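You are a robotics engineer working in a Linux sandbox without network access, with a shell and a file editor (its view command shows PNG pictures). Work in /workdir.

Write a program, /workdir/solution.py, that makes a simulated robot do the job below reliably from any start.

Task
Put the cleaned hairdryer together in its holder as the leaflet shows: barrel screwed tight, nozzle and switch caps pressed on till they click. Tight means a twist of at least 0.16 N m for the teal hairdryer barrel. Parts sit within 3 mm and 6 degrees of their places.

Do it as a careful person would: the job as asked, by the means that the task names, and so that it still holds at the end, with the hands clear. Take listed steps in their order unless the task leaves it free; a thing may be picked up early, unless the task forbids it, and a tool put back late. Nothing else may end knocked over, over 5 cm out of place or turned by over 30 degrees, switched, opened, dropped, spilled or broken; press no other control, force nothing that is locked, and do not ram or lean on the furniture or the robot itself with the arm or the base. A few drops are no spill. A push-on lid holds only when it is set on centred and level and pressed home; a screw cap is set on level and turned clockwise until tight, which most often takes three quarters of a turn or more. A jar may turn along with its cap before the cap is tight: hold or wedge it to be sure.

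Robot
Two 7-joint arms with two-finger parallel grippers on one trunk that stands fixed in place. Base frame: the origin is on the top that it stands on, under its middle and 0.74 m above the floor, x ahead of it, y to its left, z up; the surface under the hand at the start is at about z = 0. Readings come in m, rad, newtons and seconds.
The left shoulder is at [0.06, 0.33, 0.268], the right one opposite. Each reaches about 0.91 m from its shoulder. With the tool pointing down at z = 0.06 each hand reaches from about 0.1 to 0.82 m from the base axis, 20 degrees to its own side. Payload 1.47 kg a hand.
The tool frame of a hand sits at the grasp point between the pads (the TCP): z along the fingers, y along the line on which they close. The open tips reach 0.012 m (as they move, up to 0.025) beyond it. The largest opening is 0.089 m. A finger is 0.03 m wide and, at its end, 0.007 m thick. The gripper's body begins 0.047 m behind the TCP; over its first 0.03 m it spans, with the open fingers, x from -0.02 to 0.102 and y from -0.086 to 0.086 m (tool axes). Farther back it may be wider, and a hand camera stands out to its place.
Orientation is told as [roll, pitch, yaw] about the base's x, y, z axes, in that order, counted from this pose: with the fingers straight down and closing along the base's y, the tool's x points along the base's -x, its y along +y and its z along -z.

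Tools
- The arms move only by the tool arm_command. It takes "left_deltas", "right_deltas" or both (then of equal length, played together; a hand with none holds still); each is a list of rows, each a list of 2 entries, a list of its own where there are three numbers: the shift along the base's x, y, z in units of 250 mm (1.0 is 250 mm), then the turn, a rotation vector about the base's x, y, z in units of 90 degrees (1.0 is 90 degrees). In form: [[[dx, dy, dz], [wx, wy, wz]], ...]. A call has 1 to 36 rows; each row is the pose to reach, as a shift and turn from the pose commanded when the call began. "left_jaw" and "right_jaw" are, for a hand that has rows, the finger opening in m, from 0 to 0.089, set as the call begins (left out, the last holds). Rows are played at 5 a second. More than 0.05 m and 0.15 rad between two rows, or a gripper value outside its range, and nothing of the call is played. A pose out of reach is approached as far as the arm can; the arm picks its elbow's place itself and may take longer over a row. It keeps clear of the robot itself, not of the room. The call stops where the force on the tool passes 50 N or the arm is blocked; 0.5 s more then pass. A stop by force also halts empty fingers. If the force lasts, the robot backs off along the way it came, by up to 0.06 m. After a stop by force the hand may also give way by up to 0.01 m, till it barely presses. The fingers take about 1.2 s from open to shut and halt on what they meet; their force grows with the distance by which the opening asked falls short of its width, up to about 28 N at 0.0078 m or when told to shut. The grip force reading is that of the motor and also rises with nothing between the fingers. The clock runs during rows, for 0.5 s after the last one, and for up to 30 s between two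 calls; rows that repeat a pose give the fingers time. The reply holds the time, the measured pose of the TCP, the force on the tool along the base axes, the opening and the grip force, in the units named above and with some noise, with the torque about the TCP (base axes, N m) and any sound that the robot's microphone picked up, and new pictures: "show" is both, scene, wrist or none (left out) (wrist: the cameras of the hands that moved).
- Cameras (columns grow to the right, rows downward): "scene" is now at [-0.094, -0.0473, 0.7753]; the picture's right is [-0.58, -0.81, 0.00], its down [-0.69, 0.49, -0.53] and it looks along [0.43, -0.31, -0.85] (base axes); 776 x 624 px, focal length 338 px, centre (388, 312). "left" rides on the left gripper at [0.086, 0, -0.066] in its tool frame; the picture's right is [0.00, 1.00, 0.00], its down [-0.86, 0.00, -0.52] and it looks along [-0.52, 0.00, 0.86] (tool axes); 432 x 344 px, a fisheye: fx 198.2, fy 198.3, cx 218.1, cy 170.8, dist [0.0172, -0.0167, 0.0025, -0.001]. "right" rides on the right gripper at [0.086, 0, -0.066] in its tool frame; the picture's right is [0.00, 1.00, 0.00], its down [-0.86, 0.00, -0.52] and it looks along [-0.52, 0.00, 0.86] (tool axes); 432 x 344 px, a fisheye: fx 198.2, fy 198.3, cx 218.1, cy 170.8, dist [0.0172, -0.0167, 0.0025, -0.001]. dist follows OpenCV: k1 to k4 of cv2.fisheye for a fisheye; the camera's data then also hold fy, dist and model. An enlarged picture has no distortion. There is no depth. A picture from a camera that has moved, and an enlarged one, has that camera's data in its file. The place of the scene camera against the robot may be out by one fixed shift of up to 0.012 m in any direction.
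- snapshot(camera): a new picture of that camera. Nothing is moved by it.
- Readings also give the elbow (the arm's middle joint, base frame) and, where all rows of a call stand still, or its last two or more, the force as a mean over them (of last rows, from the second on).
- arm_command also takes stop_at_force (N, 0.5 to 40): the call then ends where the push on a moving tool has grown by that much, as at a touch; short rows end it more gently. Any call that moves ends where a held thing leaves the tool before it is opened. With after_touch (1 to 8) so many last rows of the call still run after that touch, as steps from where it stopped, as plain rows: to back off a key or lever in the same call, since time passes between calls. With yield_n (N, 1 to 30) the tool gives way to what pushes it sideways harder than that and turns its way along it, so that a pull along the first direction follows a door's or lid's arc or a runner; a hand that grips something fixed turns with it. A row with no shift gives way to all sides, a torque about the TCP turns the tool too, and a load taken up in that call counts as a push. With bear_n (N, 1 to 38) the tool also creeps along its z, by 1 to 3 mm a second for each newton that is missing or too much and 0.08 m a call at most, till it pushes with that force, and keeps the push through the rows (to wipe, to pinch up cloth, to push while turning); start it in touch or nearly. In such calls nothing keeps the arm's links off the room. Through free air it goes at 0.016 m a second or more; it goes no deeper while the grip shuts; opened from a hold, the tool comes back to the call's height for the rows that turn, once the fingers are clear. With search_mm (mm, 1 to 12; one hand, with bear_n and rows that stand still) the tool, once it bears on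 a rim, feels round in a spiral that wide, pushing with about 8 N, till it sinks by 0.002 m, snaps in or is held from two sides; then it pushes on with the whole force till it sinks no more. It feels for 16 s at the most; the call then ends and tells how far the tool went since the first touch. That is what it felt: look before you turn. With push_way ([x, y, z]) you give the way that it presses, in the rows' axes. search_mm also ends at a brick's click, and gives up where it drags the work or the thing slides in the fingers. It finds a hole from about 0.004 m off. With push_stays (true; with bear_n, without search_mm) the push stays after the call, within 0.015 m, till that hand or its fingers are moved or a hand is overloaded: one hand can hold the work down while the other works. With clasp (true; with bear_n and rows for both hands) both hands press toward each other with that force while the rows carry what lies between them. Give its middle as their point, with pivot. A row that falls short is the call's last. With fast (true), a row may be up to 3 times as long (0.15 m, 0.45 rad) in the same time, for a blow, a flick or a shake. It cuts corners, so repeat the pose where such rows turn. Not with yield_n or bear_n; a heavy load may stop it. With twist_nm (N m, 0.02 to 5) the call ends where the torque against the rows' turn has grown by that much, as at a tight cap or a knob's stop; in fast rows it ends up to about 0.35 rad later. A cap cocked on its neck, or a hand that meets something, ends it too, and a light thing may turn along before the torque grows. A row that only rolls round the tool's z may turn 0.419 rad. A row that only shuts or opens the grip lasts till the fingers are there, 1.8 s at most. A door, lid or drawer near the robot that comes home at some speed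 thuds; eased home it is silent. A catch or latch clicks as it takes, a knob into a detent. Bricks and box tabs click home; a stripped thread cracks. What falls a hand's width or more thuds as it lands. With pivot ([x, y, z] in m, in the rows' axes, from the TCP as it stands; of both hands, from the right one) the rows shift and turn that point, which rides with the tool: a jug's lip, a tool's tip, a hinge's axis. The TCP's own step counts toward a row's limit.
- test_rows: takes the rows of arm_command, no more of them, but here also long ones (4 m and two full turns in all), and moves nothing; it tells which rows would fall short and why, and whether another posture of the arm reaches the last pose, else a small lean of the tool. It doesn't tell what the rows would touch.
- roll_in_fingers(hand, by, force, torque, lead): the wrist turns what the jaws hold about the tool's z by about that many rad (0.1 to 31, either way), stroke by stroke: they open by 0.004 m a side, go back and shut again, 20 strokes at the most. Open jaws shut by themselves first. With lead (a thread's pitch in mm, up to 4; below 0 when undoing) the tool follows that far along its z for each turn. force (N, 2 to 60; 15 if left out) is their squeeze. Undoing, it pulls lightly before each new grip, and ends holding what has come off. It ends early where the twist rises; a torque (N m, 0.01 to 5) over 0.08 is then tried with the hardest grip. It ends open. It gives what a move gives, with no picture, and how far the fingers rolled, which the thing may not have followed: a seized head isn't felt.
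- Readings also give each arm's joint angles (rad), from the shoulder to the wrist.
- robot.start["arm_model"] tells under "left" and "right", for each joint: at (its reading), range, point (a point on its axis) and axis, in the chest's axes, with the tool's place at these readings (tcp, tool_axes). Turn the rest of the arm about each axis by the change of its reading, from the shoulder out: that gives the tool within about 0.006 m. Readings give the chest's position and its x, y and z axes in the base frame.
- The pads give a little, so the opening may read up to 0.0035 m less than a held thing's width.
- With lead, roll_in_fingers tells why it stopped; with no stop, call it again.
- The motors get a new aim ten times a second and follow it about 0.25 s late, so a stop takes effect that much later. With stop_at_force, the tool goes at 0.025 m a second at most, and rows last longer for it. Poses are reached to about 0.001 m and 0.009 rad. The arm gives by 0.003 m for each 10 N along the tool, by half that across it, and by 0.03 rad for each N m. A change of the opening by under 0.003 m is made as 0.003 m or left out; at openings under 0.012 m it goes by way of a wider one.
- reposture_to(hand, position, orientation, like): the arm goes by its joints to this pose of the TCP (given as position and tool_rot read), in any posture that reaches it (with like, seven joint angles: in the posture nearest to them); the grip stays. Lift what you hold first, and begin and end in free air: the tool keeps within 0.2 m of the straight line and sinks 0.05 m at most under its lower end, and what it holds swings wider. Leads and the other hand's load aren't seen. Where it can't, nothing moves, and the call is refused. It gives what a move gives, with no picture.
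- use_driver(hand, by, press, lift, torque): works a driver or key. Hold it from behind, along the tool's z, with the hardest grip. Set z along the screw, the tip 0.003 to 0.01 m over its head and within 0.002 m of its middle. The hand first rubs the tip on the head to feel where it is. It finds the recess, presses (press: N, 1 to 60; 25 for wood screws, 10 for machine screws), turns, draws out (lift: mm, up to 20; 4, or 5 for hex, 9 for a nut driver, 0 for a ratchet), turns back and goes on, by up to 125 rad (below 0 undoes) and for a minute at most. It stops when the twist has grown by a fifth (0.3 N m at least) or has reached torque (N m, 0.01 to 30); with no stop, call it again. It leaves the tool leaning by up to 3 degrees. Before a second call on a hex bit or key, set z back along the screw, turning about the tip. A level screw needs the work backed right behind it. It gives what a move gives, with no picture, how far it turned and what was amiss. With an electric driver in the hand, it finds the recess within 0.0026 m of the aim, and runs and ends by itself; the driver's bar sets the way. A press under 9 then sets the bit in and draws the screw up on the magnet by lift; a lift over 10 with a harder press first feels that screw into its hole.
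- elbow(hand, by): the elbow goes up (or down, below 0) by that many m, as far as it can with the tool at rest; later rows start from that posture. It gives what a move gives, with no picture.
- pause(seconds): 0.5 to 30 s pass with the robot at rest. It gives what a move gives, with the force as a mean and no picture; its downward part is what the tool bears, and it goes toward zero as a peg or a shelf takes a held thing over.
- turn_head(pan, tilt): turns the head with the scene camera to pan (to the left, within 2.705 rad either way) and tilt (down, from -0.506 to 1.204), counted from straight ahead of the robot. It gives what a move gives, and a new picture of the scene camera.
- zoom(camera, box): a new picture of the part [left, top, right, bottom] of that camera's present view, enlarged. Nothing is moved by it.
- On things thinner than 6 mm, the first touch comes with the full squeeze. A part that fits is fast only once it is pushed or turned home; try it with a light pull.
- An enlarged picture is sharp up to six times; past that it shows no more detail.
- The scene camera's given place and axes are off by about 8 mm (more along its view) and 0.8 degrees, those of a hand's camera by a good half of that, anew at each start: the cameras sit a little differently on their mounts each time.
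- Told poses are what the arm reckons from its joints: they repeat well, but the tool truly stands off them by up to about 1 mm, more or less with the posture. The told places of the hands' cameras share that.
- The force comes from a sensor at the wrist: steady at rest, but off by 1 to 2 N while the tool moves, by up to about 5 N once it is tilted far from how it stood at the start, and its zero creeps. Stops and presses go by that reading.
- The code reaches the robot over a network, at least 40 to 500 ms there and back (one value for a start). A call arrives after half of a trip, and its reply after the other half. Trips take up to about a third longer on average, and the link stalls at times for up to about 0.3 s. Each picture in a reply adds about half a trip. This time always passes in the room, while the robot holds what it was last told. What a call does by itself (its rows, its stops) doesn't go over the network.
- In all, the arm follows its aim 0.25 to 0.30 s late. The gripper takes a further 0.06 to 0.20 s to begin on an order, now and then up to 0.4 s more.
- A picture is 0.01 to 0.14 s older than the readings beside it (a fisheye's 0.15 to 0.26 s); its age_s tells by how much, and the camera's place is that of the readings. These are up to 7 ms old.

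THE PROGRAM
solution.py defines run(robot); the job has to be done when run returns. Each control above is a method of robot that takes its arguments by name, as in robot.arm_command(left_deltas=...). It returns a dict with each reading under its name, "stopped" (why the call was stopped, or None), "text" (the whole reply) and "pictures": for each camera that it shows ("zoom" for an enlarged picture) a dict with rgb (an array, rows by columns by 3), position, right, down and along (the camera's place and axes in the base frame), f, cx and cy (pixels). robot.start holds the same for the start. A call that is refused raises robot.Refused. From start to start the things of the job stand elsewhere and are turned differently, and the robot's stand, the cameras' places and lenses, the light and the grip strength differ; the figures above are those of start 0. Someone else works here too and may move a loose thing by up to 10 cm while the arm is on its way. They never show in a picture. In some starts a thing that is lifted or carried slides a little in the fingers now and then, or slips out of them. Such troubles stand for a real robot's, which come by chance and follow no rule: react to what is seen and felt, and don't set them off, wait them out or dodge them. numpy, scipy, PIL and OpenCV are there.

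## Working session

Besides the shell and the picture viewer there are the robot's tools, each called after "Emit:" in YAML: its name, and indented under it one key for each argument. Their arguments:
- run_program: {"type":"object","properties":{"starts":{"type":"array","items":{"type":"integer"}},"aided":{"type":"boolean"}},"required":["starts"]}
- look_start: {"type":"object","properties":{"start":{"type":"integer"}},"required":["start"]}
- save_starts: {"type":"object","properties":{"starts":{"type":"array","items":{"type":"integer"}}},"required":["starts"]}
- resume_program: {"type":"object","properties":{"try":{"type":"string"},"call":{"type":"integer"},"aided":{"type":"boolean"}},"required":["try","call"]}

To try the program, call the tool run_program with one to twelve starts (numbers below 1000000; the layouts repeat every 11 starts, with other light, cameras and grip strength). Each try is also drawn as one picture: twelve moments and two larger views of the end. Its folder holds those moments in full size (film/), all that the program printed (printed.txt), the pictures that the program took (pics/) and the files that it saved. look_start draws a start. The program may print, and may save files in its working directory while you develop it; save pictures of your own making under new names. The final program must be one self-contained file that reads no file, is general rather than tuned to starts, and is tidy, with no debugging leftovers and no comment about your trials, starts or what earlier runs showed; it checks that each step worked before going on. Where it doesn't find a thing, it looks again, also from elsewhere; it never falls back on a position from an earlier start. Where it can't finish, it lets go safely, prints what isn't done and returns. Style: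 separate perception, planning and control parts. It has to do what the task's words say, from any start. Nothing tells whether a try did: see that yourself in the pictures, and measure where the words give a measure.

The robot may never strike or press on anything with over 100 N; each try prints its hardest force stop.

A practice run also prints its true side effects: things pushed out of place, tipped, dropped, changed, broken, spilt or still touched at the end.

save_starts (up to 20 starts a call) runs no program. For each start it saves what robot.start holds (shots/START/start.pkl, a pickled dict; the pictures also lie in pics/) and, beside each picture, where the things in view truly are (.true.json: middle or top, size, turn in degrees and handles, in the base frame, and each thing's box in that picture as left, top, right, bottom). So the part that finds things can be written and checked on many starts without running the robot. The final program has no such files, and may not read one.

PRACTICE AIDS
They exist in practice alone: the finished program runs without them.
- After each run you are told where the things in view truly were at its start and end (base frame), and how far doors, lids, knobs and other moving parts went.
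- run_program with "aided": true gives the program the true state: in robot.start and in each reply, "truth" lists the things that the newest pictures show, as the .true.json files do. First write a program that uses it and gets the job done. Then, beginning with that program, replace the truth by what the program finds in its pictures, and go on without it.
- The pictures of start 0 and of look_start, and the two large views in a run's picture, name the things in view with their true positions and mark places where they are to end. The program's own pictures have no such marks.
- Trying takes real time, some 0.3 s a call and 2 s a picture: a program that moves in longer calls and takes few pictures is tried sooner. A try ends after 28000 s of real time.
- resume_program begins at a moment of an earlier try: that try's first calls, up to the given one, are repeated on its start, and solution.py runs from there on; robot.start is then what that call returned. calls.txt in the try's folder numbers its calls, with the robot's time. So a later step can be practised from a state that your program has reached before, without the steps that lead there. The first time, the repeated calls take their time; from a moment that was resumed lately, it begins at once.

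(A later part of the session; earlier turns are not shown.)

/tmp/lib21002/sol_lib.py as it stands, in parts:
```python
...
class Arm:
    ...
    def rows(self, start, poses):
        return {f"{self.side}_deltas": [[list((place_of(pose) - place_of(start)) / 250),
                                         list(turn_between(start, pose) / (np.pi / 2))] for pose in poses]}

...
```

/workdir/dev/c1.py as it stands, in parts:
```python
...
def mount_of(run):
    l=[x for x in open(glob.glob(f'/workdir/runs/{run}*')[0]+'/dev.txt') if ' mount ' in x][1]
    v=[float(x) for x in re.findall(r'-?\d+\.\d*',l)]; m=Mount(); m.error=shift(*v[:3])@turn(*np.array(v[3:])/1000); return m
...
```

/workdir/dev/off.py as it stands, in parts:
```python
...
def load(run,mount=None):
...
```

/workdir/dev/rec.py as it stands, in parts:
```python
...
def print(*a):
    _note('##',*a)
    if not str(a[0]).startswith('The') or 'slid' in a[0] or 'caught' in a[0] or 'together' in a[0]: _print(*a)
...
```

```bash
cd /workdir && sed -n 176,272p runs/027_start18/dev.txt | cut -c1-200 | grep -v "laid barrel 6\|right_jaw': 0.0[1-9]" | head -90; cat dev/tr.py; cat dev/replay.py; cat dev/p5.py
```

```text
284   cmd {'stop_at_force': 6} [ 335.5 -291.   135.9] F [1.2, 0.0, -0.8] T [0.01, 0.18, 0.01] w 0.0416 q7 -0.22 []
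285   cmd {'stop_at_force': 6} [ 335.9 -290.8  130.2] F [0.6, 0.1, 0.4] T [-0.05, 0.15, 0.0] w 0.0416 q7 -0.22 ["stopped in row 5 (right hand): the force on the tool changed by as much as was asked; t
292 laid sleeve 2 [ 336.45 -290.29   95.51] tilt 0 share 0.89 c 0.92
292 seated sleeve True [1.65 0.38 0.51] tilt 0.1
292 ## The sleeve is in its place.
295 PLAN barrel ('[ 215. -567.   34.] h0 l-0 tw57', '->', '[ 261. -641.   34.] h30 l-0 tw87', False) [-0.19 -0.73  0.26  2.52  0.17  1.34  0.39]
298 overview [('barrel', 0.58), ('nozzle', 0.81)]
300 laid barrel 1 [ 203.01 -567.1    28.61] tilt 96 share 0.78 c 0.69
302   cmd {'stop_at_force': 5} [ 215.1 -567.6   39. ] F [1.7, 0.6, 0.3] T [-0.1, 0.25, 0.01] w 0.0716 q7 -0.771 []
303   cmd {'stop_at_force': 5} [ 216.1 -567.    33.5] F [1.3, 0.3, 0.3] T [-0.04, 0.2, 0.01] w 0.0716 q7 -0.794 []
304 laid barrel 1 [ 202.98 -566.77   28.61] tilt 96 share 0.70 c 0.61
305   cmd {'right_jaw': 0.0} [ 216.  -566.9   33.6] F [1.2, 0.6, 0.4] T [-0.07, 0.2, 0.01] w 0.0524 q7 -0.796 []
308 in hand barrel share 0.83 change [0.06 0.05 0.05] [-0.01 -0.14  0.  ]
309   cmd {'stop_at_force': 4} [ 262.  -641.    43.8] F [1.6, 0.0, -1.1] T [0.01, 0.22, 0.02] w 0.0524 q7 -1.693 []
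310   cmd {'stop_at_force': 4} [ 261.5 -641.6   33.8] F [0.7, 0.4, 0.1] T [-0.07, 0.12, 0.02] w 0.0524 q7 -1.723 ["stopped in row 7 (right hand): the force on the tool changed by as much as was asked;
315 PLAN barrel ('[ 264. -639.   32.] h30 l35 tw66', '->', '[ 255. -644.   68.] h210 l-61 tw-122', False) [-0.21 -0.64 -0.63  2.37 -0.37  1.34 -1.15]
318 overview [('nozzle', nan), ('barrel', 0.77)]
320 laid barrel 1 [ 251.33 -648.91   28.61] tilt 96 share 0.83 c 0.75
322   cmd {'stop_at_force': 5} [ 266.9 -638.4   35.9] F [1.3, 0.2, -0.2] T [-0.01, 0.18, -0.04] w 0.072 q7 -0.473 []
323   cmd {'stop_at_force': 5} [ 265.5 -639.8   32.4] F [1.3, 0.7, 0.0] T [-0.05, 0.16, -0.01] w 0.072 q7 -0.468 []
324 laid barrel 1 [ 250.73 -648.13   28.61] tilt 96 share 0.91 c 0.20
325   cmd {'right_jaw': 0.0} [ 265.2 -639.9   32.5] F [1.1, 0.6, 0.0] T [-0.02, 0.14, -0.01] w 0.0517 q7 -0.48 []
329 in hand barrel share 0.99 change [-0.29 -0.35 -0.01] [-0.04  0.03 -0.  ]
330   cmd {'stop_at_force': 4} [ 254.9 -642.7   78.3] F [0.7, 0.3, -0.4] T [0.06, 0.05, 0.01] w 0.0517 q7 2.716 []
331   cmd {'stop_at_force': 4} [ 254.5 -644.    69.8] F [1.4, 1.0, 0.8] T [0.05, 0.13, 0.01] w 0.0517 q7 2.73 ["stopped in row 7 (right hand): the force on the tool changed by as much as was asked; th
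335 test: right hand would fall short: row 5 (row 5: the arm would meet the robot's body; short by 0.001 m and 0.087 rad; another posture of the arm reaches the last pose)
336 test: right hand would fall short: row 5, 6 (row 5: the arm would meet the robot's body; short by 0.002 m and 0.297 rad; another posture of the arm reaches the last pose)
337 test: right hand would fall short: row 4, 5, 8 (row 4: the arm would meet the robot's body; short by 0.006 m and 0.716 rad; another posture of the arm reaches the last pose)
338 test: right hand would fall short: row 4, 5, 7, 8 (row 4: the arm would meet the robot's body; short by 0.008 m and 0.908 rad; another posture of the arm reaches the last pose)
339 test: right hand would fall short: row 5, 6, 7, 8 (row 5: the arm would meet the robot's body; short by 0.002 m and 0.192 rad; another posture of the arm reaches the last pose)
340 test: right hand would fall short: row 5, 6, 7, 8 (row 5: the arm would meet the robot's body; short by 0.004 m and 0.454 rad; another posture of the arm reaches the last pose)
341 test: right hand would fall short: row 4, 5, 6, 7 (row 4: the arm would meet the robot's body; short by 0.008 m and 0.698 rad; another posture of the arm reaches the last pose)
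342 test: right hand would fall short: row 4, 5, 6, 7 (row 4: the arm would meet the robot's body; short by 0.011 m and 0.96 rad; another posture of the arm reaches the last pose)
343 test: right hand would fall short: row 5, 6, 7, 8 (row 5: the arm would meet the robot's body; short by 0.004 m and 0.454 rad; another posture of the arm reaches the last pose)
344 test: right hand would fall short: row 5 (row 5: the arm would meet the robot's body; short by 0.001 m and 0.087 rad; another posture of the arm reaches the last pose)
345 test: right hand would fall short: row 4, 5, 6, 7 (row 4: the arm would meet the robot's body; short by 0.008 m and 0.698 rad; another posture of the arm reaches the last pose)
346 test: right hand would fall short: row 5, 6, 7, 8 (row 5: the arm would meet the robot's body; short by 0.002 m and 0.192 rad; another posture of the arm reaches the last pose)
347 test: right hand would fall short: row 5 (row 5: the arm would meet the robot's body; short by 0.001 m and 0.087 rad; another posture of the arm reaches the last pose)
348 test: right hand would fall short: row 5, 6 (row 5: the arm would meet the robot's body; short by 0.002 m and 0.297 rad; another posture of the arm reaches the last pose)
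349 test: right hand would fall short: row 4, 5, 8 (row 4: the arm would meet the robot's body; short by 0.006 m and 0.716 rad; another posture of the arm reaches the last pose)
350 test: right hand would fall short: row 4, 5, 7, 8 (row 4: the arm would meet the robot's body; short by 0.008 m and 0.908 rad; another posture of the arm reaches the last pose)
351 test: right hand would fall short: row 5, 6, 7, 8 (row 5: the arm would meet the robot's body; short by 0.002 m and 0.192 rad; another posture of the arm reaches the last pose)
352 test: right hand would fall short: row 5, 6, 7, 8 (row 5: the arm would meet the robot's body; short by 0.004 m and 0.454 rad; another posture of the arm reaches the last pose)
353 test: right hand would fall short: row 4, 5, 6, 7 (row 4: the arm would meet the robot's body; short by 0.008 m and 0.698 rad; another posture of the arm reaches the last pose)
354 test: right hand would fall short: row 4, 5, 6, 7 (row 4: the arm would meet the robot's body; short by 0.011 m and 0.96 rad; another posture of the arm reaches the last pose)
355 test: right hand would fall short: row 5 (row 5: the arm would meet the robot's body; short by 0.001 m and 0.087 rad; another posture of the arm reaches the last pose)
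356 test: right hand would fall short: row 5, 6 (row 5: the arm would meet the robot's body; short by 0.002 m and 0.297 rad; another posture of the arm reaches the last pose)
357 test: right hand would fall short: row 4, 5, 8 (row 4: the arm would meet the robot's body; short by 0.006 m and 0.716 rad; another posture of the arm reaches the last pose)
358 test: right hand would fall short: row 4, 5, 7, 8 (row 4: the arm would meet the robot's body; short by 0.008 m and 0.908 rad; another posture of the arm reaches the last pose)
359 test: right hand would fall short: row 5, 6, 7, 8 (row 5: the arm would meet the robot's body; short by 0.002 m and 0.192 rad; another posture of the arm reaches the last pose)
360 test: right hand would fall short: row 5, 6, 7, 8 (row 5: the arm would meet the robot's body; short by 0.004 m and 0.454 rad; another posture of the arm reaches the last pose)
361 test: right hand would fall short: row 4, 5, 6, 7 (row 4: the arm would meet the robot's body; short by 0.008 m and 0.698 rad; another posture of the arm reaches the last pose)
362 test: right hand would fall short: row 4, 5, 6, 7 (row 4: the arm would meet the robot's body; short by 0.011 m and 0.96 rad; another posture of the arm reaches the last pose)
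363 test: right hand would fall short: row 5 (row 5: the arm would meet the robot's body; short by 0.001 m and 0.087 rad; another posture of the arm reaches the last pose)
364 test: right hand would fall short: row 5, 6 (row 5: the arm would meet the robot's body; short by 0.002 m and 0.297 rad; another posture of the arm reaches the last pose)
365 test: right hand would fall short: row 4, 5, 8 (row 4: the arm would meet the robot's body; short by 0.006 m and 0.716 rad; another posture of the arm reaches the last pose)
366 test: right hand would fall short: row 4, 5, 7, 8 (row 4: the arm would meet the robot's body; short by 0.008 m and 0.908 rad; another posture of the arm reaches the last pose)
367 test: right hand would fall short: row 5, 6, 7, 8 (row 5: the arm would meet the robot's body; short by 0.002 m and 0.192 rad; another posture of the arm reaches the last pose)
368 test: right hand would fall short: row 5, 6, 7, 8 (row 5: the arm would meet the robot's body; short by 0.004 m and 0.454 rad; another posture of the arm reaches the last pose)
369 test: right hand would fall short: row 4, 5, 6, 7 (row 4: the arm would meet the robot's body; short by 0.008 m and 0.698 rad; another posture of the arm reaches the last pose)
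370 test: right hand would fall short: row 4, 5, 6, 7 (row 4: the arm would meet the robot's body; short by 0.011 m and 0.96 rad; another posture of the arm reaches the last pose)
371 test: right hand would fall short: row 4, 5, 8 (row 4: the arm would meet the robot's body; short by 0.006 m and 0.716 rad; another posture of the arm reaches the last pose)
372 test: right hand would fall short: row 5 (row 5: the arm would meet the robot's body; short by 0.001 m and 0.087 rad; another posture of the arm reaches the last pose)
373 test: right hand would fall short: row 4, 5, 6, 7 (row 4: the arm would meet the robot's body; short by 0.008 m and 0.698 rad; another posture of the arm reaches the last pose)
374 test: right hand would fall short: row 5, 6, 7, 8 (row 5: the arm would meet the robot's body; short by 0.002 m and 0.192 rad; another posture of the arm reaches the last pose)
375 test: right hand would fall short: row 5, 6, 7, 8 (row 5: the arm would meet the robot's body; short by 0.004 m and 0.454 rad; another posture of the arm reaches the last pose)
377 PLAN barrel ('[ 250. -647.   85.] h-54 l-0 tw5', '->', '[ 251. -647.   85.] h-60 l0 tw-1', False) [-0.45 -0.5  -0.01  2.39 -0.01  1.25  2.03]
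380 overview [('grille', 0.67), ('nozzle', 0.81), ('red cap', 0.61), ('barrel', 0.4)]
382 laid barrel 1 [ 249.8  -647.37   52.35] tilt 0 share 0.87 c 0.70
384   cmd {'stop_at_force': 5} [ 250.5 -647.3   89.8] F [1.3, 0.8, -0.2] T [-0.11, 0.2, 0.01] w 0.0659 q7 0.024 []
385   cmd {'stop_at_force': 5} [ 249.2 -647.6   85. ] F [1.0, 0.8, 0.2] T [-0.12, 0.15, 0.01] w 0.0659 q7 0.01 []
386 laid barrel 1 [ 249.78 -647.09   52.35] tilt 0 share 0.83 c 0.70
387   cmd {'right_jaw': 0.0} [ 249.4 -647.6   85.2] F [1.1, 0.5, 0.3] T [-0.1, 0.17, 0.01] w 0.0521 q7 0.009 []
390 in hand barrel share 0.90 change [ 0.07  0.02 -0.14] [ 0.04  0.05 -0.  ]
391   cmd {'stop_at_force': 4} [ 250.2 -646.5   94.8] F [1.4, 0.5, -0.3] T [-0.06, 0.22, 0.01] w 0.0521 q7 0.143 []
392   cmd {'stop_at_force': 4} [ 250.6 -647.5   85.6] F [1.2, 0.4, 0.5] T [-0.12, 0.19, 0.0] w 0.0521 q7 0.101 ["stopped in row 8 (right hand): the force on the tool changed by as much as was asked; t
397 PLAN barrel ('[ 251. -647.   85.] h-60 l0 tw-1', '->', '[ 336. -291.  141.] h150 l-0 tw142', True) [-0.37 -0.6  -0.53  2.38 -0.3   1.3   0.31]
400 overview [('grille', 0.71), ('nozzle', 0.84), ('red cap', 0.56), ('barrel', 0.4)]
402 laid barrel 1 [ 250.38 -647.31   52.35] tilt 0 share 0.88 c 0.70
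404   cmd {'stop_at_force': 5} [ 250.7 -648.    89.7] F [1.4, 0.7, 0.1] T [-0.11, 0.21, 0.01] w 0.0659 q7 0.127 []
405   cmd {'stop_at_force': 5} [ 251.  -646.7   84.9] F [1.1, 0.7, -0.5] T [-0.1, 0.17, 0.0] w 0.0659 q7 0.12 []
406 laid barrel 1 [ 249.81 -646.77   52.35] tilt 0 share 0.52 c 0.69
407   cmd {'right_jaw': 0.0} [ 250.8 -647.    85.1] F [1.3, 0.7, 0.0] T [-0.07, 0.16, 0.0] w 0.0521 q7 0.11 []
409   cmd {} [ 341.3 -418.2  182. ] F [1.0, 0.4, -0.1] T [-0.06, 0.14, 0.01] w 0.0188 q7 -1.178 ['stopped in row 22 (right hand): the held thing left the tool; the commanded pose is now the measured o
409 ## Setback: the part has slipped out of the fingers.
410   cmd {'right_jaw': 0.0} [ 341.3 -418.2  181.8] F [1.0, 0.4, 0.0] T [-0.06, 0.16, 0.0] w 0.0 q7 -1.178 []
424 PLAN barrel None [-0.25 -0.54 -0.33  2.39 -0.17  1.27  0.17]
import pickle,sys,glob,numpy as np
L=pickle.load(open(glob.glob(f'/workdir/runs/{sys.argv[1]}*')[0]+'/rec.pkl','rb')); last=None; key=sys.argv[2]
for i,(n,a,r) in enumerate(L):
    if not isinstance(r,dict): continue
    if 'right_position' in r: p=(np.array(r['right_position'])*1000).round(1); tm=r['time']
    if int(sys.argv[3])<=i<=int(sys.argv[4]) and r.get('pictures'):
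        for t in r.get('truth') or []:
            if key in t['name'] and t!=last: last=t; print(i,tm,p,(np.array(t['centre'])*1000).round(),'yaw',t['yaw'],'tilt',t['tilt'],t['foot_top_z'])
# replay(run, upto): runs the current src on the recorded replies; returns the Job at that call
from off import *
import sol_lib
class Stop(BaseException): pass
class Replay:
    class Refused(Exception): pass
    replay=True
    def __init__(s,L,upto): s.L=L; s.i=0; s.start=L[0][2]; s.upto=upto
    def __getattr__(s,n):
        def call(**k):
            if s.i>=s.upto or s.i+1>=len(s.L) or s.L[s.i+1][0]!=n: print('replay ends at',s.i,n); raise Stop
            s.i+=1; return s.L[s.i][2]
        return call
def replay(run,upto=10**6):
    L=read(run); job=Job(Replay(L,upto))
    try: job.run()
    except Stop: pass
    return job
from p1 import *
i=4; sc,T=scene_of(i); sc.fixed[HOLDER]=Body(HOLDER,shift(*CUPS[i],0)@turn(0,0,-np.pi/2)); sc.boards=leaflet(i)
K=Kinematics(pickle.load(open(f'/workdir/shots/{i}/start.pkl','rb')))
for s in STEPS[:5]: sc.fixed[s.part]=Body(s.part,seat_of(s,sc)); del sc.loose[s.part]
pl=Planner(sc,STEPS[5],K,lambda w:True); b=sc.loose[BARREL]; o=list(grasps(b)); print(b.points.max(0),[ (x.shape.name,x.middle) for x in sc.loose.values()])
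for (g,t),c,s in zip(o,pl.costs(o),K.strains([t for _,t in o])):
    if not np.isfinite(s): continue
    h=Body(gripper(g.opening),t); m=Move(g,way_down(t,backed(t)),Body(BARREL,inverse(t)@b.pose))
    print(P(t),'%.1f %.1f'%(s,c),[int(h.contains(p,mg).sum()) for p,mg in pl.obstacles.groups], np.isfinite(c) and (K.follows(m.fetch),pl.fetches(m),[pl.completes(m,t,pl.rests(m,x)) for x in (0,95.6)],gripper(round(g.width+2)).contains(m.load.points).any()))
print(pl.free_spots)
```

View /workdir/runs/027_start18/film.png

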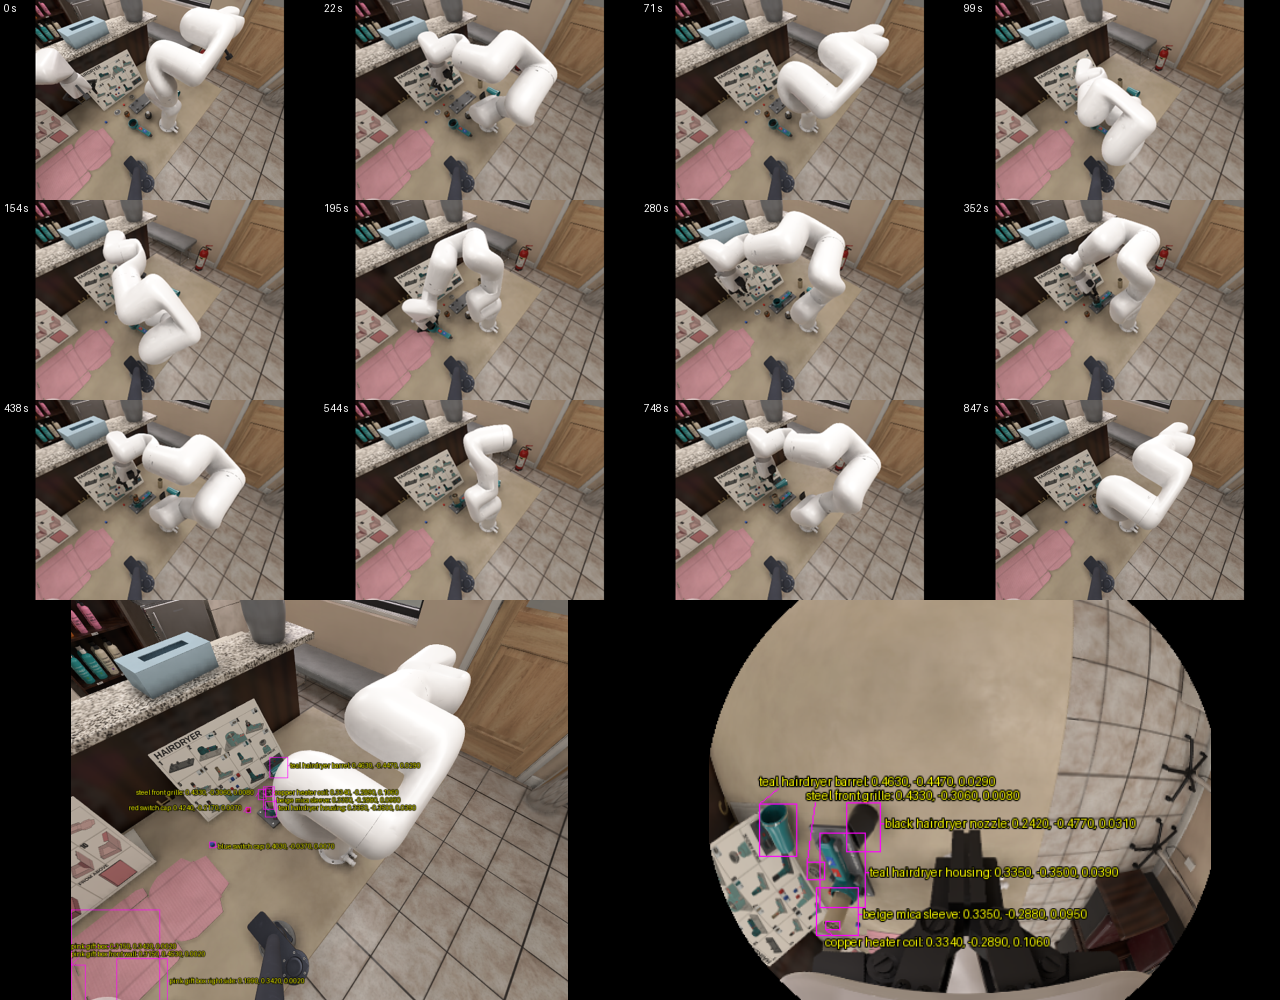

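```bash
cd /workdir/dev && cat off.py | head -40; cat > t1.py <<'E'
import pickle,numpy as np
np.set_printoptions(precision=2,suppress=True,linewidth=200)
L=pickle.load(open('/workdir/runs/027_start18/rec.pkl','rb'))
for i in (335,336,337,338,339,340,341,342,376,377):
    n,a,r=L[i]; rows=np.array(a['right_deltas']); print(i,n,rows[:,1,2]*np.pi/2,r['text'][:110])
print(L[334][2]['right_joint angles'],L[334][2]['right_position'])
print(L[0][2]['arm_model']['right']['range'])
E
python3 t1.py; grep -c "test:" ../runs/02[67]*/dev.txt
```

```text
# offline helpers: loads the src parts and recorded runs
import glob,pickle,sys,time,os
_src=''.join(open(f).read() for f in sorted(glob.glob('/workdir/src/[a-z]_*.py')))
_d='/tmp/lib%d'%os.getpid(); os.makedirs(_d,exist_ok=True); open(_d+'/sol_lib.py','w').write(_src); sys.path.insert(0,_d)
from sol_lib import *
from view import sheet
from recs import read
np.set_printoptions(precision=2,suppress=True,linewidth=170)
def tool_of(r,h='right'):
    T=np.eye(4); T[:3,:3]=Rotation.from_euler('xyz',r[h+'_tool_rot']).as_matrix(); return shift(*np.array(r[h+'_position'])*1000)@T@turn(0,np.pi,0)
def load(run,mount=None):
    L=read(run); mount=mount or Mount(); V={}; truth={}
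    for i,(n,a,r) in enumerate(L):
        if not isinstance(r,dict): continue
        if 'right_position' in r: hand=Body(gripper(round(r['right_grip_width']*1000)),tool_of(r))
        for t in r.get('truth') or []: truth.setdefault(t['name'],t)
        for k,p in (r.get('pictures') or {}).items():
            if i and k!='scene' and a.get('camera')!='scene': V[i]=View(p,mount,hand); V[i].truth=r.get('truth'); V[i].name=str(i)
    return L,V,truth
def load_old(run,mount,w=89):
    V={}
    for l in pickle.load(open(f'/workdir/runs/{run}/log.pkl','rb')):
        if l.get('pose') is None: continue
        T=shift(*l['pose'][0]*1000); T[:3,:3]=l['pose'][1]; v=View(l['pic'],mount,Body(gripper(w),T)); v.name=l['name']; v.truth=l.get('truth'); V[l['name']]=v
    return V
def true_body(shape,truth):
    truth=list(truth.values()) if isinstance(truth,dict) else truth
    key=shape.name.replace(' cap',' switch cap'); t=[t for t in truth if key in t['name']]
    if not t: return None
    t=t[0]; c=np.array(t['centre'])*1000; T=shift(*c)@turn(0,0,t['yaw']*DEG)
    T=T@shift(-62 if shape is HOUSING else 0,0,-t['size'][2]*500)
    if abs(T[2,3])<1.2: T[2,3]=0
    b=Body(shape,T); b.tilt=t['tilt']; b.centre=c; return b
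def overlay(view,bodies,scale=1,crop=None,others=()):
    im=cv2.resize(view.rgb,None,fx=scale,fy=scale,interpolation=cv2.INTER_CUBIC); us=[]
    for b in bodies:
        p,w=outline(b,view.eye,[b,view.hand,*others]); u=(view.project(p)+0.5)*scale-0.5; us.append(u)
        for a in u:
            if np.abs(a).max()<1e4: cv2.circle(im,(int(a[0]*16),int(a[1]*16)),14,(0,255,0),-1,cv2.LINE_AA,4)
    if crop:
335 test_rows [ 0.    1.02  2.04  3.06 -2.2  -1.18 -1.18 -1.18 -1.18] right hand would fall short: row 5 (row 5: the arm would meet the robot's body; short by 0.001 m and 0.087 rad
336 test_rows [ 0.    0.97  1.94  2.9  -2.41 -1.44 -1.44 -1.44 -1.44] right hand would fall short: row 5, 6 (row 5: the arm would meet the robot's body; short by 0.002 m and 0.297 
337 test_rows [ 0.    1.14  2.29 -2.85 -1.71 -1.71 -1.71 -1.71] right hand would fall short: row 4, 5, 8 (row 4: the arm would meet the robot's body; short by 0.006 m and 0.7
338 test_rows [ 0.    1.08  2.16 -3.05 -1.97 -1.97 -1.97 -1.97] right hand would fall short: row 4, 5, 7, 8 (row 4: the arm would meet the robot's body; short by 0.008 m and 
339 test_rows [ 0.    1.01  2.03  3.04 -2.23 -2.23 -2.23 -2.23] right hand would fall short: row 5, 6, 7, 8 (row 5: the arm would meet the robot's body; short by 0.002 m and 
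340 test_rows [ 0.    0.95  1.9   2.84 -2.49 -2.49 -2.49 -2.49] right hand would fall short: row 5, 6, 7, 8 (row 5: the arm would meet the robot's body; short by 0.004 m and 
341 test_rows [ 0.    1.18  2.35 -2.75 -2.75 -2.75 -2.75] right hand would fall short: row 4, 5, 6, 7 (row 4: the arm would meet the robot's body; short by 0.008 m and 
342 test_rows [ 0.    1.09  2.18 -3.01 -3.01 -3.01 -3.01] right hand would fall short: row 4, 5, 6, 7 (row 4: the arm would meet the robot's body; short by 0.011 m and 
376 test_rows [0.   0.48 0.96 1.44 1.44 1.44 1.44] every row is in reach
377 test_rows [0.   0.51 1.03 1.54 1.54 1.54 1.54] every row is in reach
[-0.452, -0.503, -0.007, 2.391, -0.01, 1.253, 2.03] [0.3557, -0.478, 0.2697]
[[-3.05433, 3.05433], [-2.02458, 2.05949], [-3.05433, 3.05433], [-0.05236, 3.15905], [-3.05433, 3.05433], [-1.65806, 3.10669], [-3.05433, 3.05433]]
../runs/026_start16/dev.txt:1
../runs/026_start17/dev.txt:6
../runs/026_start19/dev.txt:68
../runs/026_start21/dev.txt:49
../runs/027_start18/dev.txt:104
../runs/027_start31/dev.txt:0
../runs/027_start33/dev.txt:36
../runs/027_start35/dev.txt:19
../runs/027_start36/dev.txt:3
../runs/027_start37/dev.txt:26
```

```bash
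cd /workdir && cat runs/027_start33/printed.txt; grep -n "nozzle" runs/027_start33/dev.txt | grep -v overview | cut -c1-220; for r in 026_start16 026_start17 026_start19 026_start21 027_start31 027_start33 027_start35 027_start36 027_start37; do echo $r; python3 dev/tr.py $r nozzle 0 2000 | tail -1;  python3 dev/tr.py $r housing 0 2000 | tail -1; done
```

```text
The motor has slid by 5.6 mm and 0 degrees in the fingers.
The hairdryer is put together.
cpu 102 s, calls 488
12:51 laid nozzle 15 [ 141.82 -588.05   31.  ] tilt 0 share 0.84 c 0.72
219:388 PLAN nozzle ('[ 142. -588.   31.] h-73 l-0 tw-0', '->', '[ 336. -291.  176.] h30 l-0 tw22', True) [-0.07 -0.71  0.17  2.52  0.11  1.33  0.47]
222:393 laid nozzle 1 [ 141.99 -587.93   31.  ] tilt 0 share 0.81 c 0.77
225:397 laid nozzle 1 [ 142.05 -587.25   31.  ] tilt 0 share 0.68 c 0.67
227:401 in hand nozzle share 0.50 change [ 0.31  0.04 -0.24] [-0.02 -1.4   0.  ]
232:412 ## The nozzle has clicked home.
234:419 laid nozzle 2 [ 336.07 -290.97  177.37] tilt 0 share 0.79 c 0.79
235:419 seated nozzle True [0.1  0.17 0.66] tilt 0.0
236:419 ## The nozzle is in its place.
026_start16
453 1070.0 [ 335.5 -389.8  247.9] [ 335. -291.  177.] yaw 92.0 tilt 0 [0.146, 0.208]
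453 1070.0 [ 335.5 -389.8  247.9] [ 335. -352.   39.] yaw -90.0 tilt 0 [0.012, 0.066]
026_start17
374 765.4 [ 337.9 -389.2  247.7] [ 336. -391.  177.] yaw -89.0 tilt 0 [0.146, 0.208]
374 765.4 [ 337.9 -389.2  247.7] [ 336. -452.   39.] yaw -90.0 tilt 0 [0.012, 0.066]
026_start19
530 888.6 [ 335.3 -338.9  247. ] [ 335. -241.  177.] yaw -89.0 tilt 0 [0.146, 0.208]
530 888.6 [ 335.3 -338.9  247. ] [ 335. -302.   39.] yaw -90.0 tilt 0 [0.012, 0.066]
026_start21
408 805.5 [ 337.3 -188.9  247.5] [ 336. -190.  178.] yaw -90.0 tilt 1 [0.146, 0.209]
477 948.0 [ 336.  -287.5  247.1] [ 336. -251.   39.] yaw -90.0 tilt 0 [0.012, 0.066]
027_start31
414 855.6 [ 287.3 -502.7  247.6] [ 286. -440.  177.] yaw 91.0 tilt 0 [0.146, 0.208]
445 912.1 [ 287.5 -538.8  247.5] [ 286. -501.   39.] yaw -90.0 tilt 0 [0.012, 0.066]
027_start33
452 794.0 [ 336.7 -354.1  248. ] [ 336. -291.  177.] yaw -96.0 tilt 0 [0.146, 0.208]
452 794.0 [ 336.7 -354.1  248. ] [ 336. -352.   39.] yaw -90.0 tilt 0 [0.012, 0.066]
027_start35
440 754.0 [ 335.1 -252.   247.3] [ 335. -189.  177.] yaw -90.0 tilt 1 [0.146, 0.209]
473 807.9 [ 335.4 -287.2  247.5] [ 336. -251.   39.] yaw -90.0 tilt 0 [0.012, 0.066]
027_start36
469 824.9 [ 336.8 -403.5  248. ] [ 336. -341.  178.] yaw -90.0 tilt 1 [0.146, 0.209]
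469 824.9 [ 336.8 -403.5  248. ] [ 336. -402.   39.] yaw -90.0 tilt 0 [0.012, 0.066]
027_start37
473 877.5 [ 335.9 -352.8  247.3] [ 336. -290.  177.] yaw -89.0 tilt 0 [0.146, 0.209]
473 877.5 [ 335.9 -352.8  247.3] [ 336. -351.   39.] yaw -90.0 tilt 0 [0.012, 0.066]
```

```bash
cd /workdir && python3 dev/tr.py 027_start33 nozzle 0 420; sed -n 219,236p runs/027_start33/dev.txt | cut -c1-200; cat dev/q.py | head -20; cat dev/c1.py | head -30; sed -n 40,80p dev/off.py; cat dev/view.py
```

```text
0 0.0 [  68.  -730.5  259.8] [ 142. -588.   31.] yaw 167.0 tilt 0 [0.0, 0.062]
401 708.7 [ 335.6 -291.6  216. ] [ 335. -292.  217.] yaw -94.0 tilt 1 [0.185, 0.249]
417 734.2 [ 336.6 -290.8  247.9] [ 335. -291.  177.] yaw -97.0 tilt 0 [0.146, 0.208]
388 PLAN nozzle ('[ 142. -588.   31.] h-73 l-0 tw-0', '->', '[ 336. -291.  176.] h30 l-0 tw22', True) [-0.07 -0.71  0.17  2.52  0.11  1.33  0.47]
389   cmd {'right_jaw': 0.066} [ 335.9 -290.8  270. ] F [-0.4, 0.0, -0.2] T [-0.01, -0.05, 0.0] w 0.0664 q7 0.469 []
391 overview [('nozzle', 0.67), ('blue cap', 0.53)]
393 laid nozzle 1 [ 141.99 -587.93   31.  ] tilt 0 share 0.81 c 0.77
395   cmd {'stop_at_force': 5} [ 141.7 -587.6   35.7] F [-0.6, 0.0, -0.2] T [0.0, -0.07, 0.02] w 0.0664 q7 0.307 []
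396   cmd {'stop_at_force': 5} [ 142.2 -588.4   30.1] F [-0.3, 0.0, -0.2] T [0.0, -0.04, 0.01] w 0.0664 q7 0.297 []
397 laid nozzle 1 [ 142.05 -587.25   31.  ] tilt 0 share 0.68 c 0.67
398   cmd {'right_jaw': 0.0} [ 142.1 -588.2   30. ] F [-0.5, -0.1, 0.0] T [-0.02, -0.08, 0.01] w 0.0519 q7 0.295 []
401 in hand nozzle share 0.50 change [ 0.31  0.04 -0.24] [-0.02 -1.4   0.  ]
406   cmd {'stop_at_force': 6} [ 336.8 -290.6  184.6] F [0.0, 0.4, -1.0] T [0.02, -0.09, 0.03] w 0.0512 q7 -0.248 ["stopped in row 11 (right hand): the force on the tool changed by as much as was aske
407   cmd {'bear_n': 10, 'push_way': [0, 0, -1]} [ 337.7 -290.8  181.8] F [-4.1, -0.4, 10.9] T [0.02, 0.11, 0.01] w 0.0512 q7 -0.25 []
408   cmd {'bear_n': 16, 'push_way': [0, 0, -1]} [ 338.2 -290.6  180.7] F [-6.1, -0.5, 15.3] T [-0.01, 0.12, 0.04] w 0.0512 q7 -0.251 []
409   cmd {'bear_n': 22, 'push_way': [0, 0, -1]} [ 339.1 -289.9  176.1] F [-6.8, -0.6, 21.4] T [0.13, 0.08, 0.08] w 0.0512 q7 -0.255 ['heard: snap']
412 ## The nozzle has clicked home.
413   cmd {'right_jaw': 0.066} [ 337.2 -290.3  175.7] F [-0.2, 0.1, -0.3] T [-0.01, -0.03, 0.01] w 0.0664 q7 -0.253 []
419 laid nozzle 2 [ 336.07 -290.97  177.37] tilt 0 share 0.79 c 0.79
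419 seated nozzle True [0.1  0.17 0.66] tilt 0.0
419 ## The nozzle is in its place.
# q.py RUN a b: pose and joints of the calls
from off import *
import pickle
L=pickle.load(open(glob.glob(f'/workdir/runs/{sys.argv[1]}*')[0]+'/rec.pkl','rb'))
for i in range(int(sys.argv[2]),min(int(sys.argv[3])+1,len(L))):
    n,a,r=L[i]
    if isinstance(r,dict) and 'right_position' in r and n not in('zoom','snapshot','test_rows'):
        T=tool_of(r); x=[l for l in r['text'].split('\n') if not l.startswith(('left','right_','chest','head ','time'))]
        print(i,n[:7],len(a.get('right_deltas',[])),'t%.0f'%r['time'],place_of(T).round(1),'h%.0f l%.0f'%(heading_of(T)/DEG,lean_of(T)/DEG),np.array(r['right_joint angles']).round(1),'w%.1f'%(r['right_grip_width']*1000),str(x)[:int(os.environ.get('W',110))] if x else '')
# coil test set
from off import *
import re
def mount_of(run):
    l=[x for x in open(glob.glob(f'/workdir/runs/{run}*')[0]+'/dev.txt') if ' mount ' in x][1]
    v=[float(x) for x in re.findall(r'-?\d+\.\d*',l)]; m=Mount(); m.error=shift(*v[:3])@turn(*np.array(v[3:])/1000); return m
def views(V,a,b): return [v for i,v in V.items() if a<=i<=b and v.fisheye is None]
if __name__=='__main__':
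  ims=[]
  for run,cases in (('025_start23',[((1,42),(429,92)),((281,281),(429,92)),((285,285),(429,92)),((293,305),(251,-646)),((313,313),(251,-646)),((315,315),(251,-646))]),
                  ('025_start13',[((1,42),(431,14)),((128,134),(347,-2)),((146,146),(347,-2)),((154,166),(398,-562)),((174,174),(398,-562)),((176,176),(398,-562)),((184,184),(398,-562)),((188,188),(398,-562))])):
    L,V,T=load(run,mount_of(run))
    for (a,b),c in cases:
        sc=Scene(); vs=views(V,a,b); out=[]; best=None
        for rest in COIL.rests:
            for body in sightings(resting(COIL,rest,c),vs,40,most=2):
                r=sc.lay_over(on_table(body),vs); r[0]>0.5 and out.append('%s %s h%.0f s%.2f c%.2f'%(rest,body.middle[:2].round(1),bearing(body.pose[:3,2])/DEG,*r))
                if best is None or r[0]>best[0]: best=(r[0],body)
        print(run[-2:],a,len(vs),' | '.join(out))
        if len(vs)==1 and best: ims.append(overlay(vs[0],[best[1]]))
  cv2.imwrite('/workdir/pics/v.png',np.vstack([np.hstack(ims[r*4:r*4+4]) for r in range(2)])[...,::-1])
    if crop:
        c=np.vstack(us); c=((c.min(0)+c.max(0))/2).astype(int); im=cv2.getRectSubPix(im,(crop,crop),(float(c[0]),float(c[1])))
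    return im
import json
def load_pics(run,mount,w=lambda i:89):
    d=glob.glob(f'/workdir/runs/{run}*')[0]; V={}; s=pickle.load(open('/workdir/shots/1/start.pkl','rb')); cam=inverse(tool_of(s))@View(s['pictures']['right'],mount,None).told
    for f in sorted(glob.glob(d+'/pics/*.png')):
        i=int(os.path.basename(f)[:3])
        if i and 'scene' not in f:
            p=json.load(open(f[:-4]+'.json')); p['rgb']=cv2.imread(f)[...,::-1].copy(); v=View(p,mount,None); v.hand=Body(gripper(w(i)),v.told@inverse(cam)); v.name=str(i); V[i]=v
    return V
def mt(M): return np.r_[place_of(M.error),turn_between(np.eye(4),M.error)*1000]
import pickle,sys,numpy as np,cv2
from PIL import Image, ImageDraw
def sheet(ims,names,out,cols=4,scale=1):
    w=max(i.shape[1] for i in ims);h=max(i.shape[0] for i in ims)
    w=int(w*scale);h=int(h*scale)
    W=Image.new('RGB',(w*min(cols,len(ims)),h*((len(ims)+cols-1)//cols)))
    d=ImageDraw.Draw(W)
    for i,(im,n) in enumerate(zip(ims,names)):
        I=Image.fromarray(im)
        if scale!=1: I=I.resize((int(im.shape[1]*scale),int(im.shape[0]*scale)),Image.LANCZOS)
        W.paste(I,((i%cols)*w,(i//cols)*h)); d.text(((i%cols)*w+3,(i//cols)*h+3),str(n),fill=(255,255,0))
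    W.save(out)
if __name__=='__main__':
    L=pickle.load(open(sys.argv[1],'rb'))
    idx=eval(sys.argv[2]) if len(sys.argv)>2 else range(len(L))
    sheet([L[i]['pic']['rgb'] for i in idx],[f"{i} {L[i]['name']} f={L[i]['pic']['f']:.0f}" for i in idx],'/workdir/pics/v.png',cols=int(sys.argv[3]) if len(sys.argv)>3 else 4,scale=float(sys.argv[4]) if len(sys.argv)>4 else 1)
```

```bash
cd /workdir/dev && python3 q.py 027_start33 394 417; python3 - <<'E'
import pickle
L=pickle.load(open('/workdir/runs/027_start33/rec.pkl','rb'))
for i in range(390,402):
    r=L[i][2]; print(i,L[i][0],[(t['yaw'],t['centre']) for t in (r.get('truth') or []) if 'nozzle' in t['name']] if isinstance(r,dict) else r, list((r.get('pictures') or {}).keys()))
E
cat > t2.py <<'E'
from c1 import *
L,V,T=load('027_start33',mount_of('027_start33'))
ims=[V[i].rgb for i in (393,397,399,401)]
cv2.imwrite('/workdir/pics/v.png',np.hstack(ims)[...,::-1])
E
python3 t2.py
```

```text
394 arm_com 3 t694 [ 141.8 -588.1  101.5] h-73 l-0 [-0.7 -0.6 -0.6  2.9 -0.4  0.8  0.3] w66.4 ["right joints allow a turn about the tool's z of: [3.84, -3.84]"]
395 arm_com 15 t698 [ 141.7 -587.6   35.7] h-73 l0 [-0.7 -0.3 -0.7  2.9 -0.4  0.4  0.3] w66.4 ["right joints allow a turn about the tool's z of: [2.967, -3.84]"]
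396 arm_com 3 t699 [ 142.2 -588.4   30.1] h-73 l0 [-0.6 -0.2 -0.7  2.9 -0.4  0.4  0.3] w66.4 ["right joints allow a turn about the tool's z of: [2.967, -3.84]"]
398 arm_com 1 t701 [ 142.1 -588.2   30. ] h-73 l-0 [-0.6 -0.2 -0.7  2.9 -0.4  0.4  0.3] w51.9 ["right joints allow a turn about the tool's z of: [2.967, -3.84]"]
400 arm_com 31 t709 [ 335.6 -291.6  216. ] h30 l0 [ 0.3 -0.7 -0.2  2.7 -0.1  1.2 -0.3] w51.2 ["right joints allow a turn about the tool's z of: [4.712, -4.014]"]
402 arm_com 3 t711 [ 336.6 -290.2  211.9] h28 l-0 [ 0.3 -0.7 -0.2  2.7 -0.1  1.1 -0.2] w51.2 ["right joints allow a turn about the tool's z of: [4.712, -4.014]"]
403 arm_com 3 t712 [ 337.6 -290.7  208.6] h28 l0 [ 0.3 -0.7 -0.2  2.7 -0.1  1.1 -0.3] w51.2 ["right joints allow a turn about the tool's z of: [4.712, -3.84]"]
404 arm_com 3 t713 [ 336.1 -291.1  203.8] h28 l-1 [ 0.3 -0.7 -0.2  2.7 -0.1  1.1 -0.2] w51.2 ["right joints allow a turn about the tool's z of: [4.538, -3.84]"]
405 arm_com 3 t714 [ 337.5 -290.6  203.8] h28 l-0 [ 0.3 -0.7 -0.2  2.7 -0.1  1.1 -0.2] w51.2 ["right joints allow a turn about the tool's z of: [4.538, -3.84]"]
406 arm_com 14 t717 [ 336.8 -290.6  184.6] h28 l-0 [ 0.3 -0.7 -0.2  2.7 -0.1  1.1 -0.2] w51.2 ["right joints allow a turn about the tool's z of: [4.538, -3.84]", "stopped in row 11 (right hand): the force
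407 arm_com 6 t719 [ 337.7 -290.8  181.8] h28 l-0 [ 0.3 -0.6 -0.2  2.7 -0.1  1.  -0.2] w51.2 ["right joints allow a turn about the tool's z of: [4.538, -3.84]"]
408 arm_com 6 t721 [ 338.2 -290.6  180.7] h28 l-0 [ 0.3 -0.6 -0.2  2.7 -0.1  1.  -0.3] w51.2 ["right joints allow a turn about the tool's z of: [4.538, -3.84]"]
409 arm_com 6 t723 [ 339.1 -289.9  176.1] h28 l-1 [ 0.3 -0.6 -0.2  2.8 -0.1  1.  -0.3] w51.2 ["right joints allow a turn about the tool's z of: [4.189, -3.665]", 'heard: snap']
410 arm_com 2 t724 [ 338.1 -290.1  176. ] h28 l-1 [ 0.3 -0.6 -0.2  2.8 -0.1  1.  -0.3] w51.2 ["right joints allow a turn about the tool's z of: [4.363, -3.665]"]
411 arm_com 2 t725 [ 337.4 -290.3  175.8] h28 l-1 [ 0.3 -0.6 -0.2  2.8 -0.1  1.  -0.3] w51.2 ["right joints allow a turn about the tool's z of: [4.538, -3.84]"]
412 arm_com 2 t726 [ 337.5 -290.4  175.8] h28 l-1 [ 0.3 -0.6 -0.2  2.8 -0.1  1.  -0.3] w51.2 ["right joints allow a turn about the tool's z of: [4.538, -3.84]"]
413 arm_com 1 t728 [ 337.2 -290.3  175.7] h28 l-1 [ 0.3 -0.6 -0.2  2.8 -0.1  1.  -0.3] w66.4 ["right joints allow a turn about the tool's z of: [4.538, -3.84]"]
414 arm_com 7 t730 [ 337.1 -290.8  199.3] h28 l-0 [ 0.3 -0.7 -0.2  2.7 -0.1  1.1 -0.3] w66.4 ["right joints allow a turn about the tool's z of: [4.538, -3.84]"]
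415 arm_com 6 t732 [ 336.8 -291.2  247.7] h28 l-0 [ 0.3 -0.7 -0.1  2.6 -0.1  1.3 -0.3] w66.4 ["right joints allow a turn about the tool's z of: [4.887, -4.189]"]
416 arm_com 8 t734 [ 336.6 -290.8  247.9] h74 l-0 [ 0.5 -0.7 -0.3  2.6 -0.2  1.3 -0.9] w66.4 ["right joints allow a turn about the tool's z of: [5.585, -3.316]"]
390 arm_command [(167.0, [0.142, -0.588, 0.031])] []
391 zoom [(167.0, [0.142, -0.588, 0.031])] ['zoom']
392 arm_command [(167.0, [0.142, -0.588, 0.031])] []
393 zoom [(167.0, [0.142, -0.588, 0.031])] ['zoom']
394 arm_command [(167.0, [0.142, -0.588, 0.031])] []
395 arm_command [(167.0, [0.142, -0.588, 0.031])] []
396 arm_command [(167.0, [0.142, -0.588, 0.031])] []
397 zoom [(167.0, [0.142, -0.588, 0.031])] ['zoom']
398 arm_command [(167.0, [0.142, -0.588, 0.031])] []
399 zoom [(167.0, [0.142, -0.588, 0.031])] ['zoom']
400 arm_command [(-94.0, [0.335, -0.292, 0.217])] []
401 zoom [(-94.0, [0.335, -0.292, 0.217])] ['zoom']
```

View /workdir/pics/v.png

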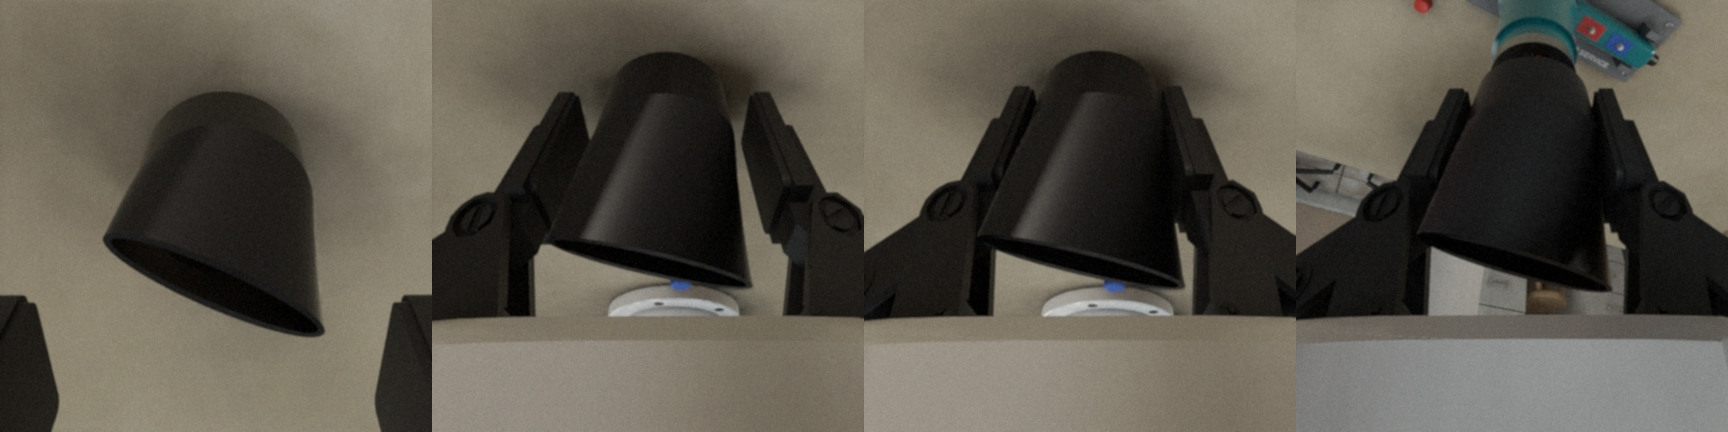

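```bash
cd /workdir && cat dev/ed.py dev/build.sh; grep -h "left the tool" runs/02[2-7]*/dev.txt | sed -E 's/F .* w /w /' | cut -c1-110; for f in runs/02[2-7]*/; do echo "$f: $(grep -c 'slipped out' $f/printed.txt) drops, $(grep -c 'slid by' $f/printed.txt) slides; $(grep -a 'Not done\|put together' $f/printed.txt)"; done
```

```text
import glob
def sub(f,a,b):
    f=glob.glob(f'/workdir/src/{f}_*.py')[0] if len(f)==1 else f
    s=open(f).read(); assert s.count(a)==1,(f,a[:70],s.count(a)); open(f,'w').write(s.replace(a,b))
def between(f,a,z,b):
    "replaces from the start of a up to (not including) z"
    f=glob.glob(f'/workdir/src/{f}_*.py')[0] if len(f)==1 else f
    s=open(f).read(); assert s.count(a)==1,(f,a[:70],s.count(a)); i=s.index(a); j=s.index(z,i+1) if z else len(s); open(f,'w').write(s[:i]+b+s[j:])
#!/bin/bash
cd /workdir
if [ "$1" = clean ]; then cat src/[a-z]_*.py > solution.py; else cat src/[a-z]_*.py dev/rec.py > solution.py; fi
python3 -m py_compile solution.py && wc -l solution.py
89   cmd {} [ 137.9 -580.2   73.6] w 0.0 q7 0.81 ['stopped in row 12 (right hand): the held thing left the too
366   cmd {} [ 250.2 -568.7  150.1] w 0.0128 q7 0.319 ['heard: thud', 'stopped in row 24 (right hand): the hel
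409   cmd {} [ 341.3 -418.2  182. ] w 0.0188 q7 -1.178 ['stopped in row 22 (right hand): the held thing left t
255   cmd {} [ 334.4 -379.5  147.2] w 0.0257 q7 -0.56 ['stopped in row 13 (right hand): the held thing left th
238   cmd {} [  41.2 -625.7   87.8] w 0.0151 q7 -1.77 ['stopped in row 10 (right hand): the held thing left th
runs/022_start23/: 0 drops, 1 slides; The hairdryer is put together.
runs/023_start11/: 0 drops, 1 slides; The hairdryer is put together.
runs/023_start12/: 0 drops, 1 slides; Stopped: the filter did not get into its place in 8 moves. Not done: filter, motor, coil, sleeve, barrel, grille, nozzle, red cap, blue cap.
runs/023_start13/: 0 drops, 0 slides; The hairdryer is put together.
runs/023_start14/: 0 drops, 1 slides; Stopped: the barrel did not get into its place in 8 moves. Not done: barrel, grille, nozzle, red cap, blue cap.
runs/024_start12/: 0 drops, 2 slides; The hairdryer is put together.
runs/024_start14/: 0 drops, 2 slides; The hairdryer is put together.
runs/024_start15/: 0 drops, 0 slides; The hairdryer is put together.
runs/024_start16/: 2 drops, 1 slides; Not done: nozzle, red cap, blue cap.
runs/025_start13/: 0 drops, 0 slides; Not done: housing, filter, motor, coil, sleeve, barrel, grille, nozzle, red cap, blue cap.
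runs/025_start23/: 0 drops, 0 slides; Not done: housing, filter, motor, coil, sleeve, barrel, grille, nozzle, red cap, blue cap.
runs/026_start16/: 0 drops, 4 slides; The hairdryer is put together.
runs/026_start17/: 0 drops, 0 slides; The hairdryer is put together.
runs/026_start18/: 1 drops, 3 slides; 
runs/026_start19/: 0 drops, 0 slides; The hairdryer is put together.
runs/026_start21/: 0 drops, 1 slides; The hairdryer is put together.
runs/026_start31/: 0 drops, 1 slides; 
runs/027_start18/: 1 drops, 0 slides; Not done: barrel, grille, nozzle, red cap, blue cap.
runs/027_start31/: 0 drops, 1 slides; The hairdryer is put together.
runs/027_start33/: 0 drops, 1 slides; The hairdryer is put together.
runs/027_start35/: 1 drops, 0 slides; The hairdryer is put together.
runs/027_start36/: 1 drops, 1 slides; The hairdryer is put together.
runs/027_start37/: 0 drops, 1 slides; The hairdryer is put together.
```

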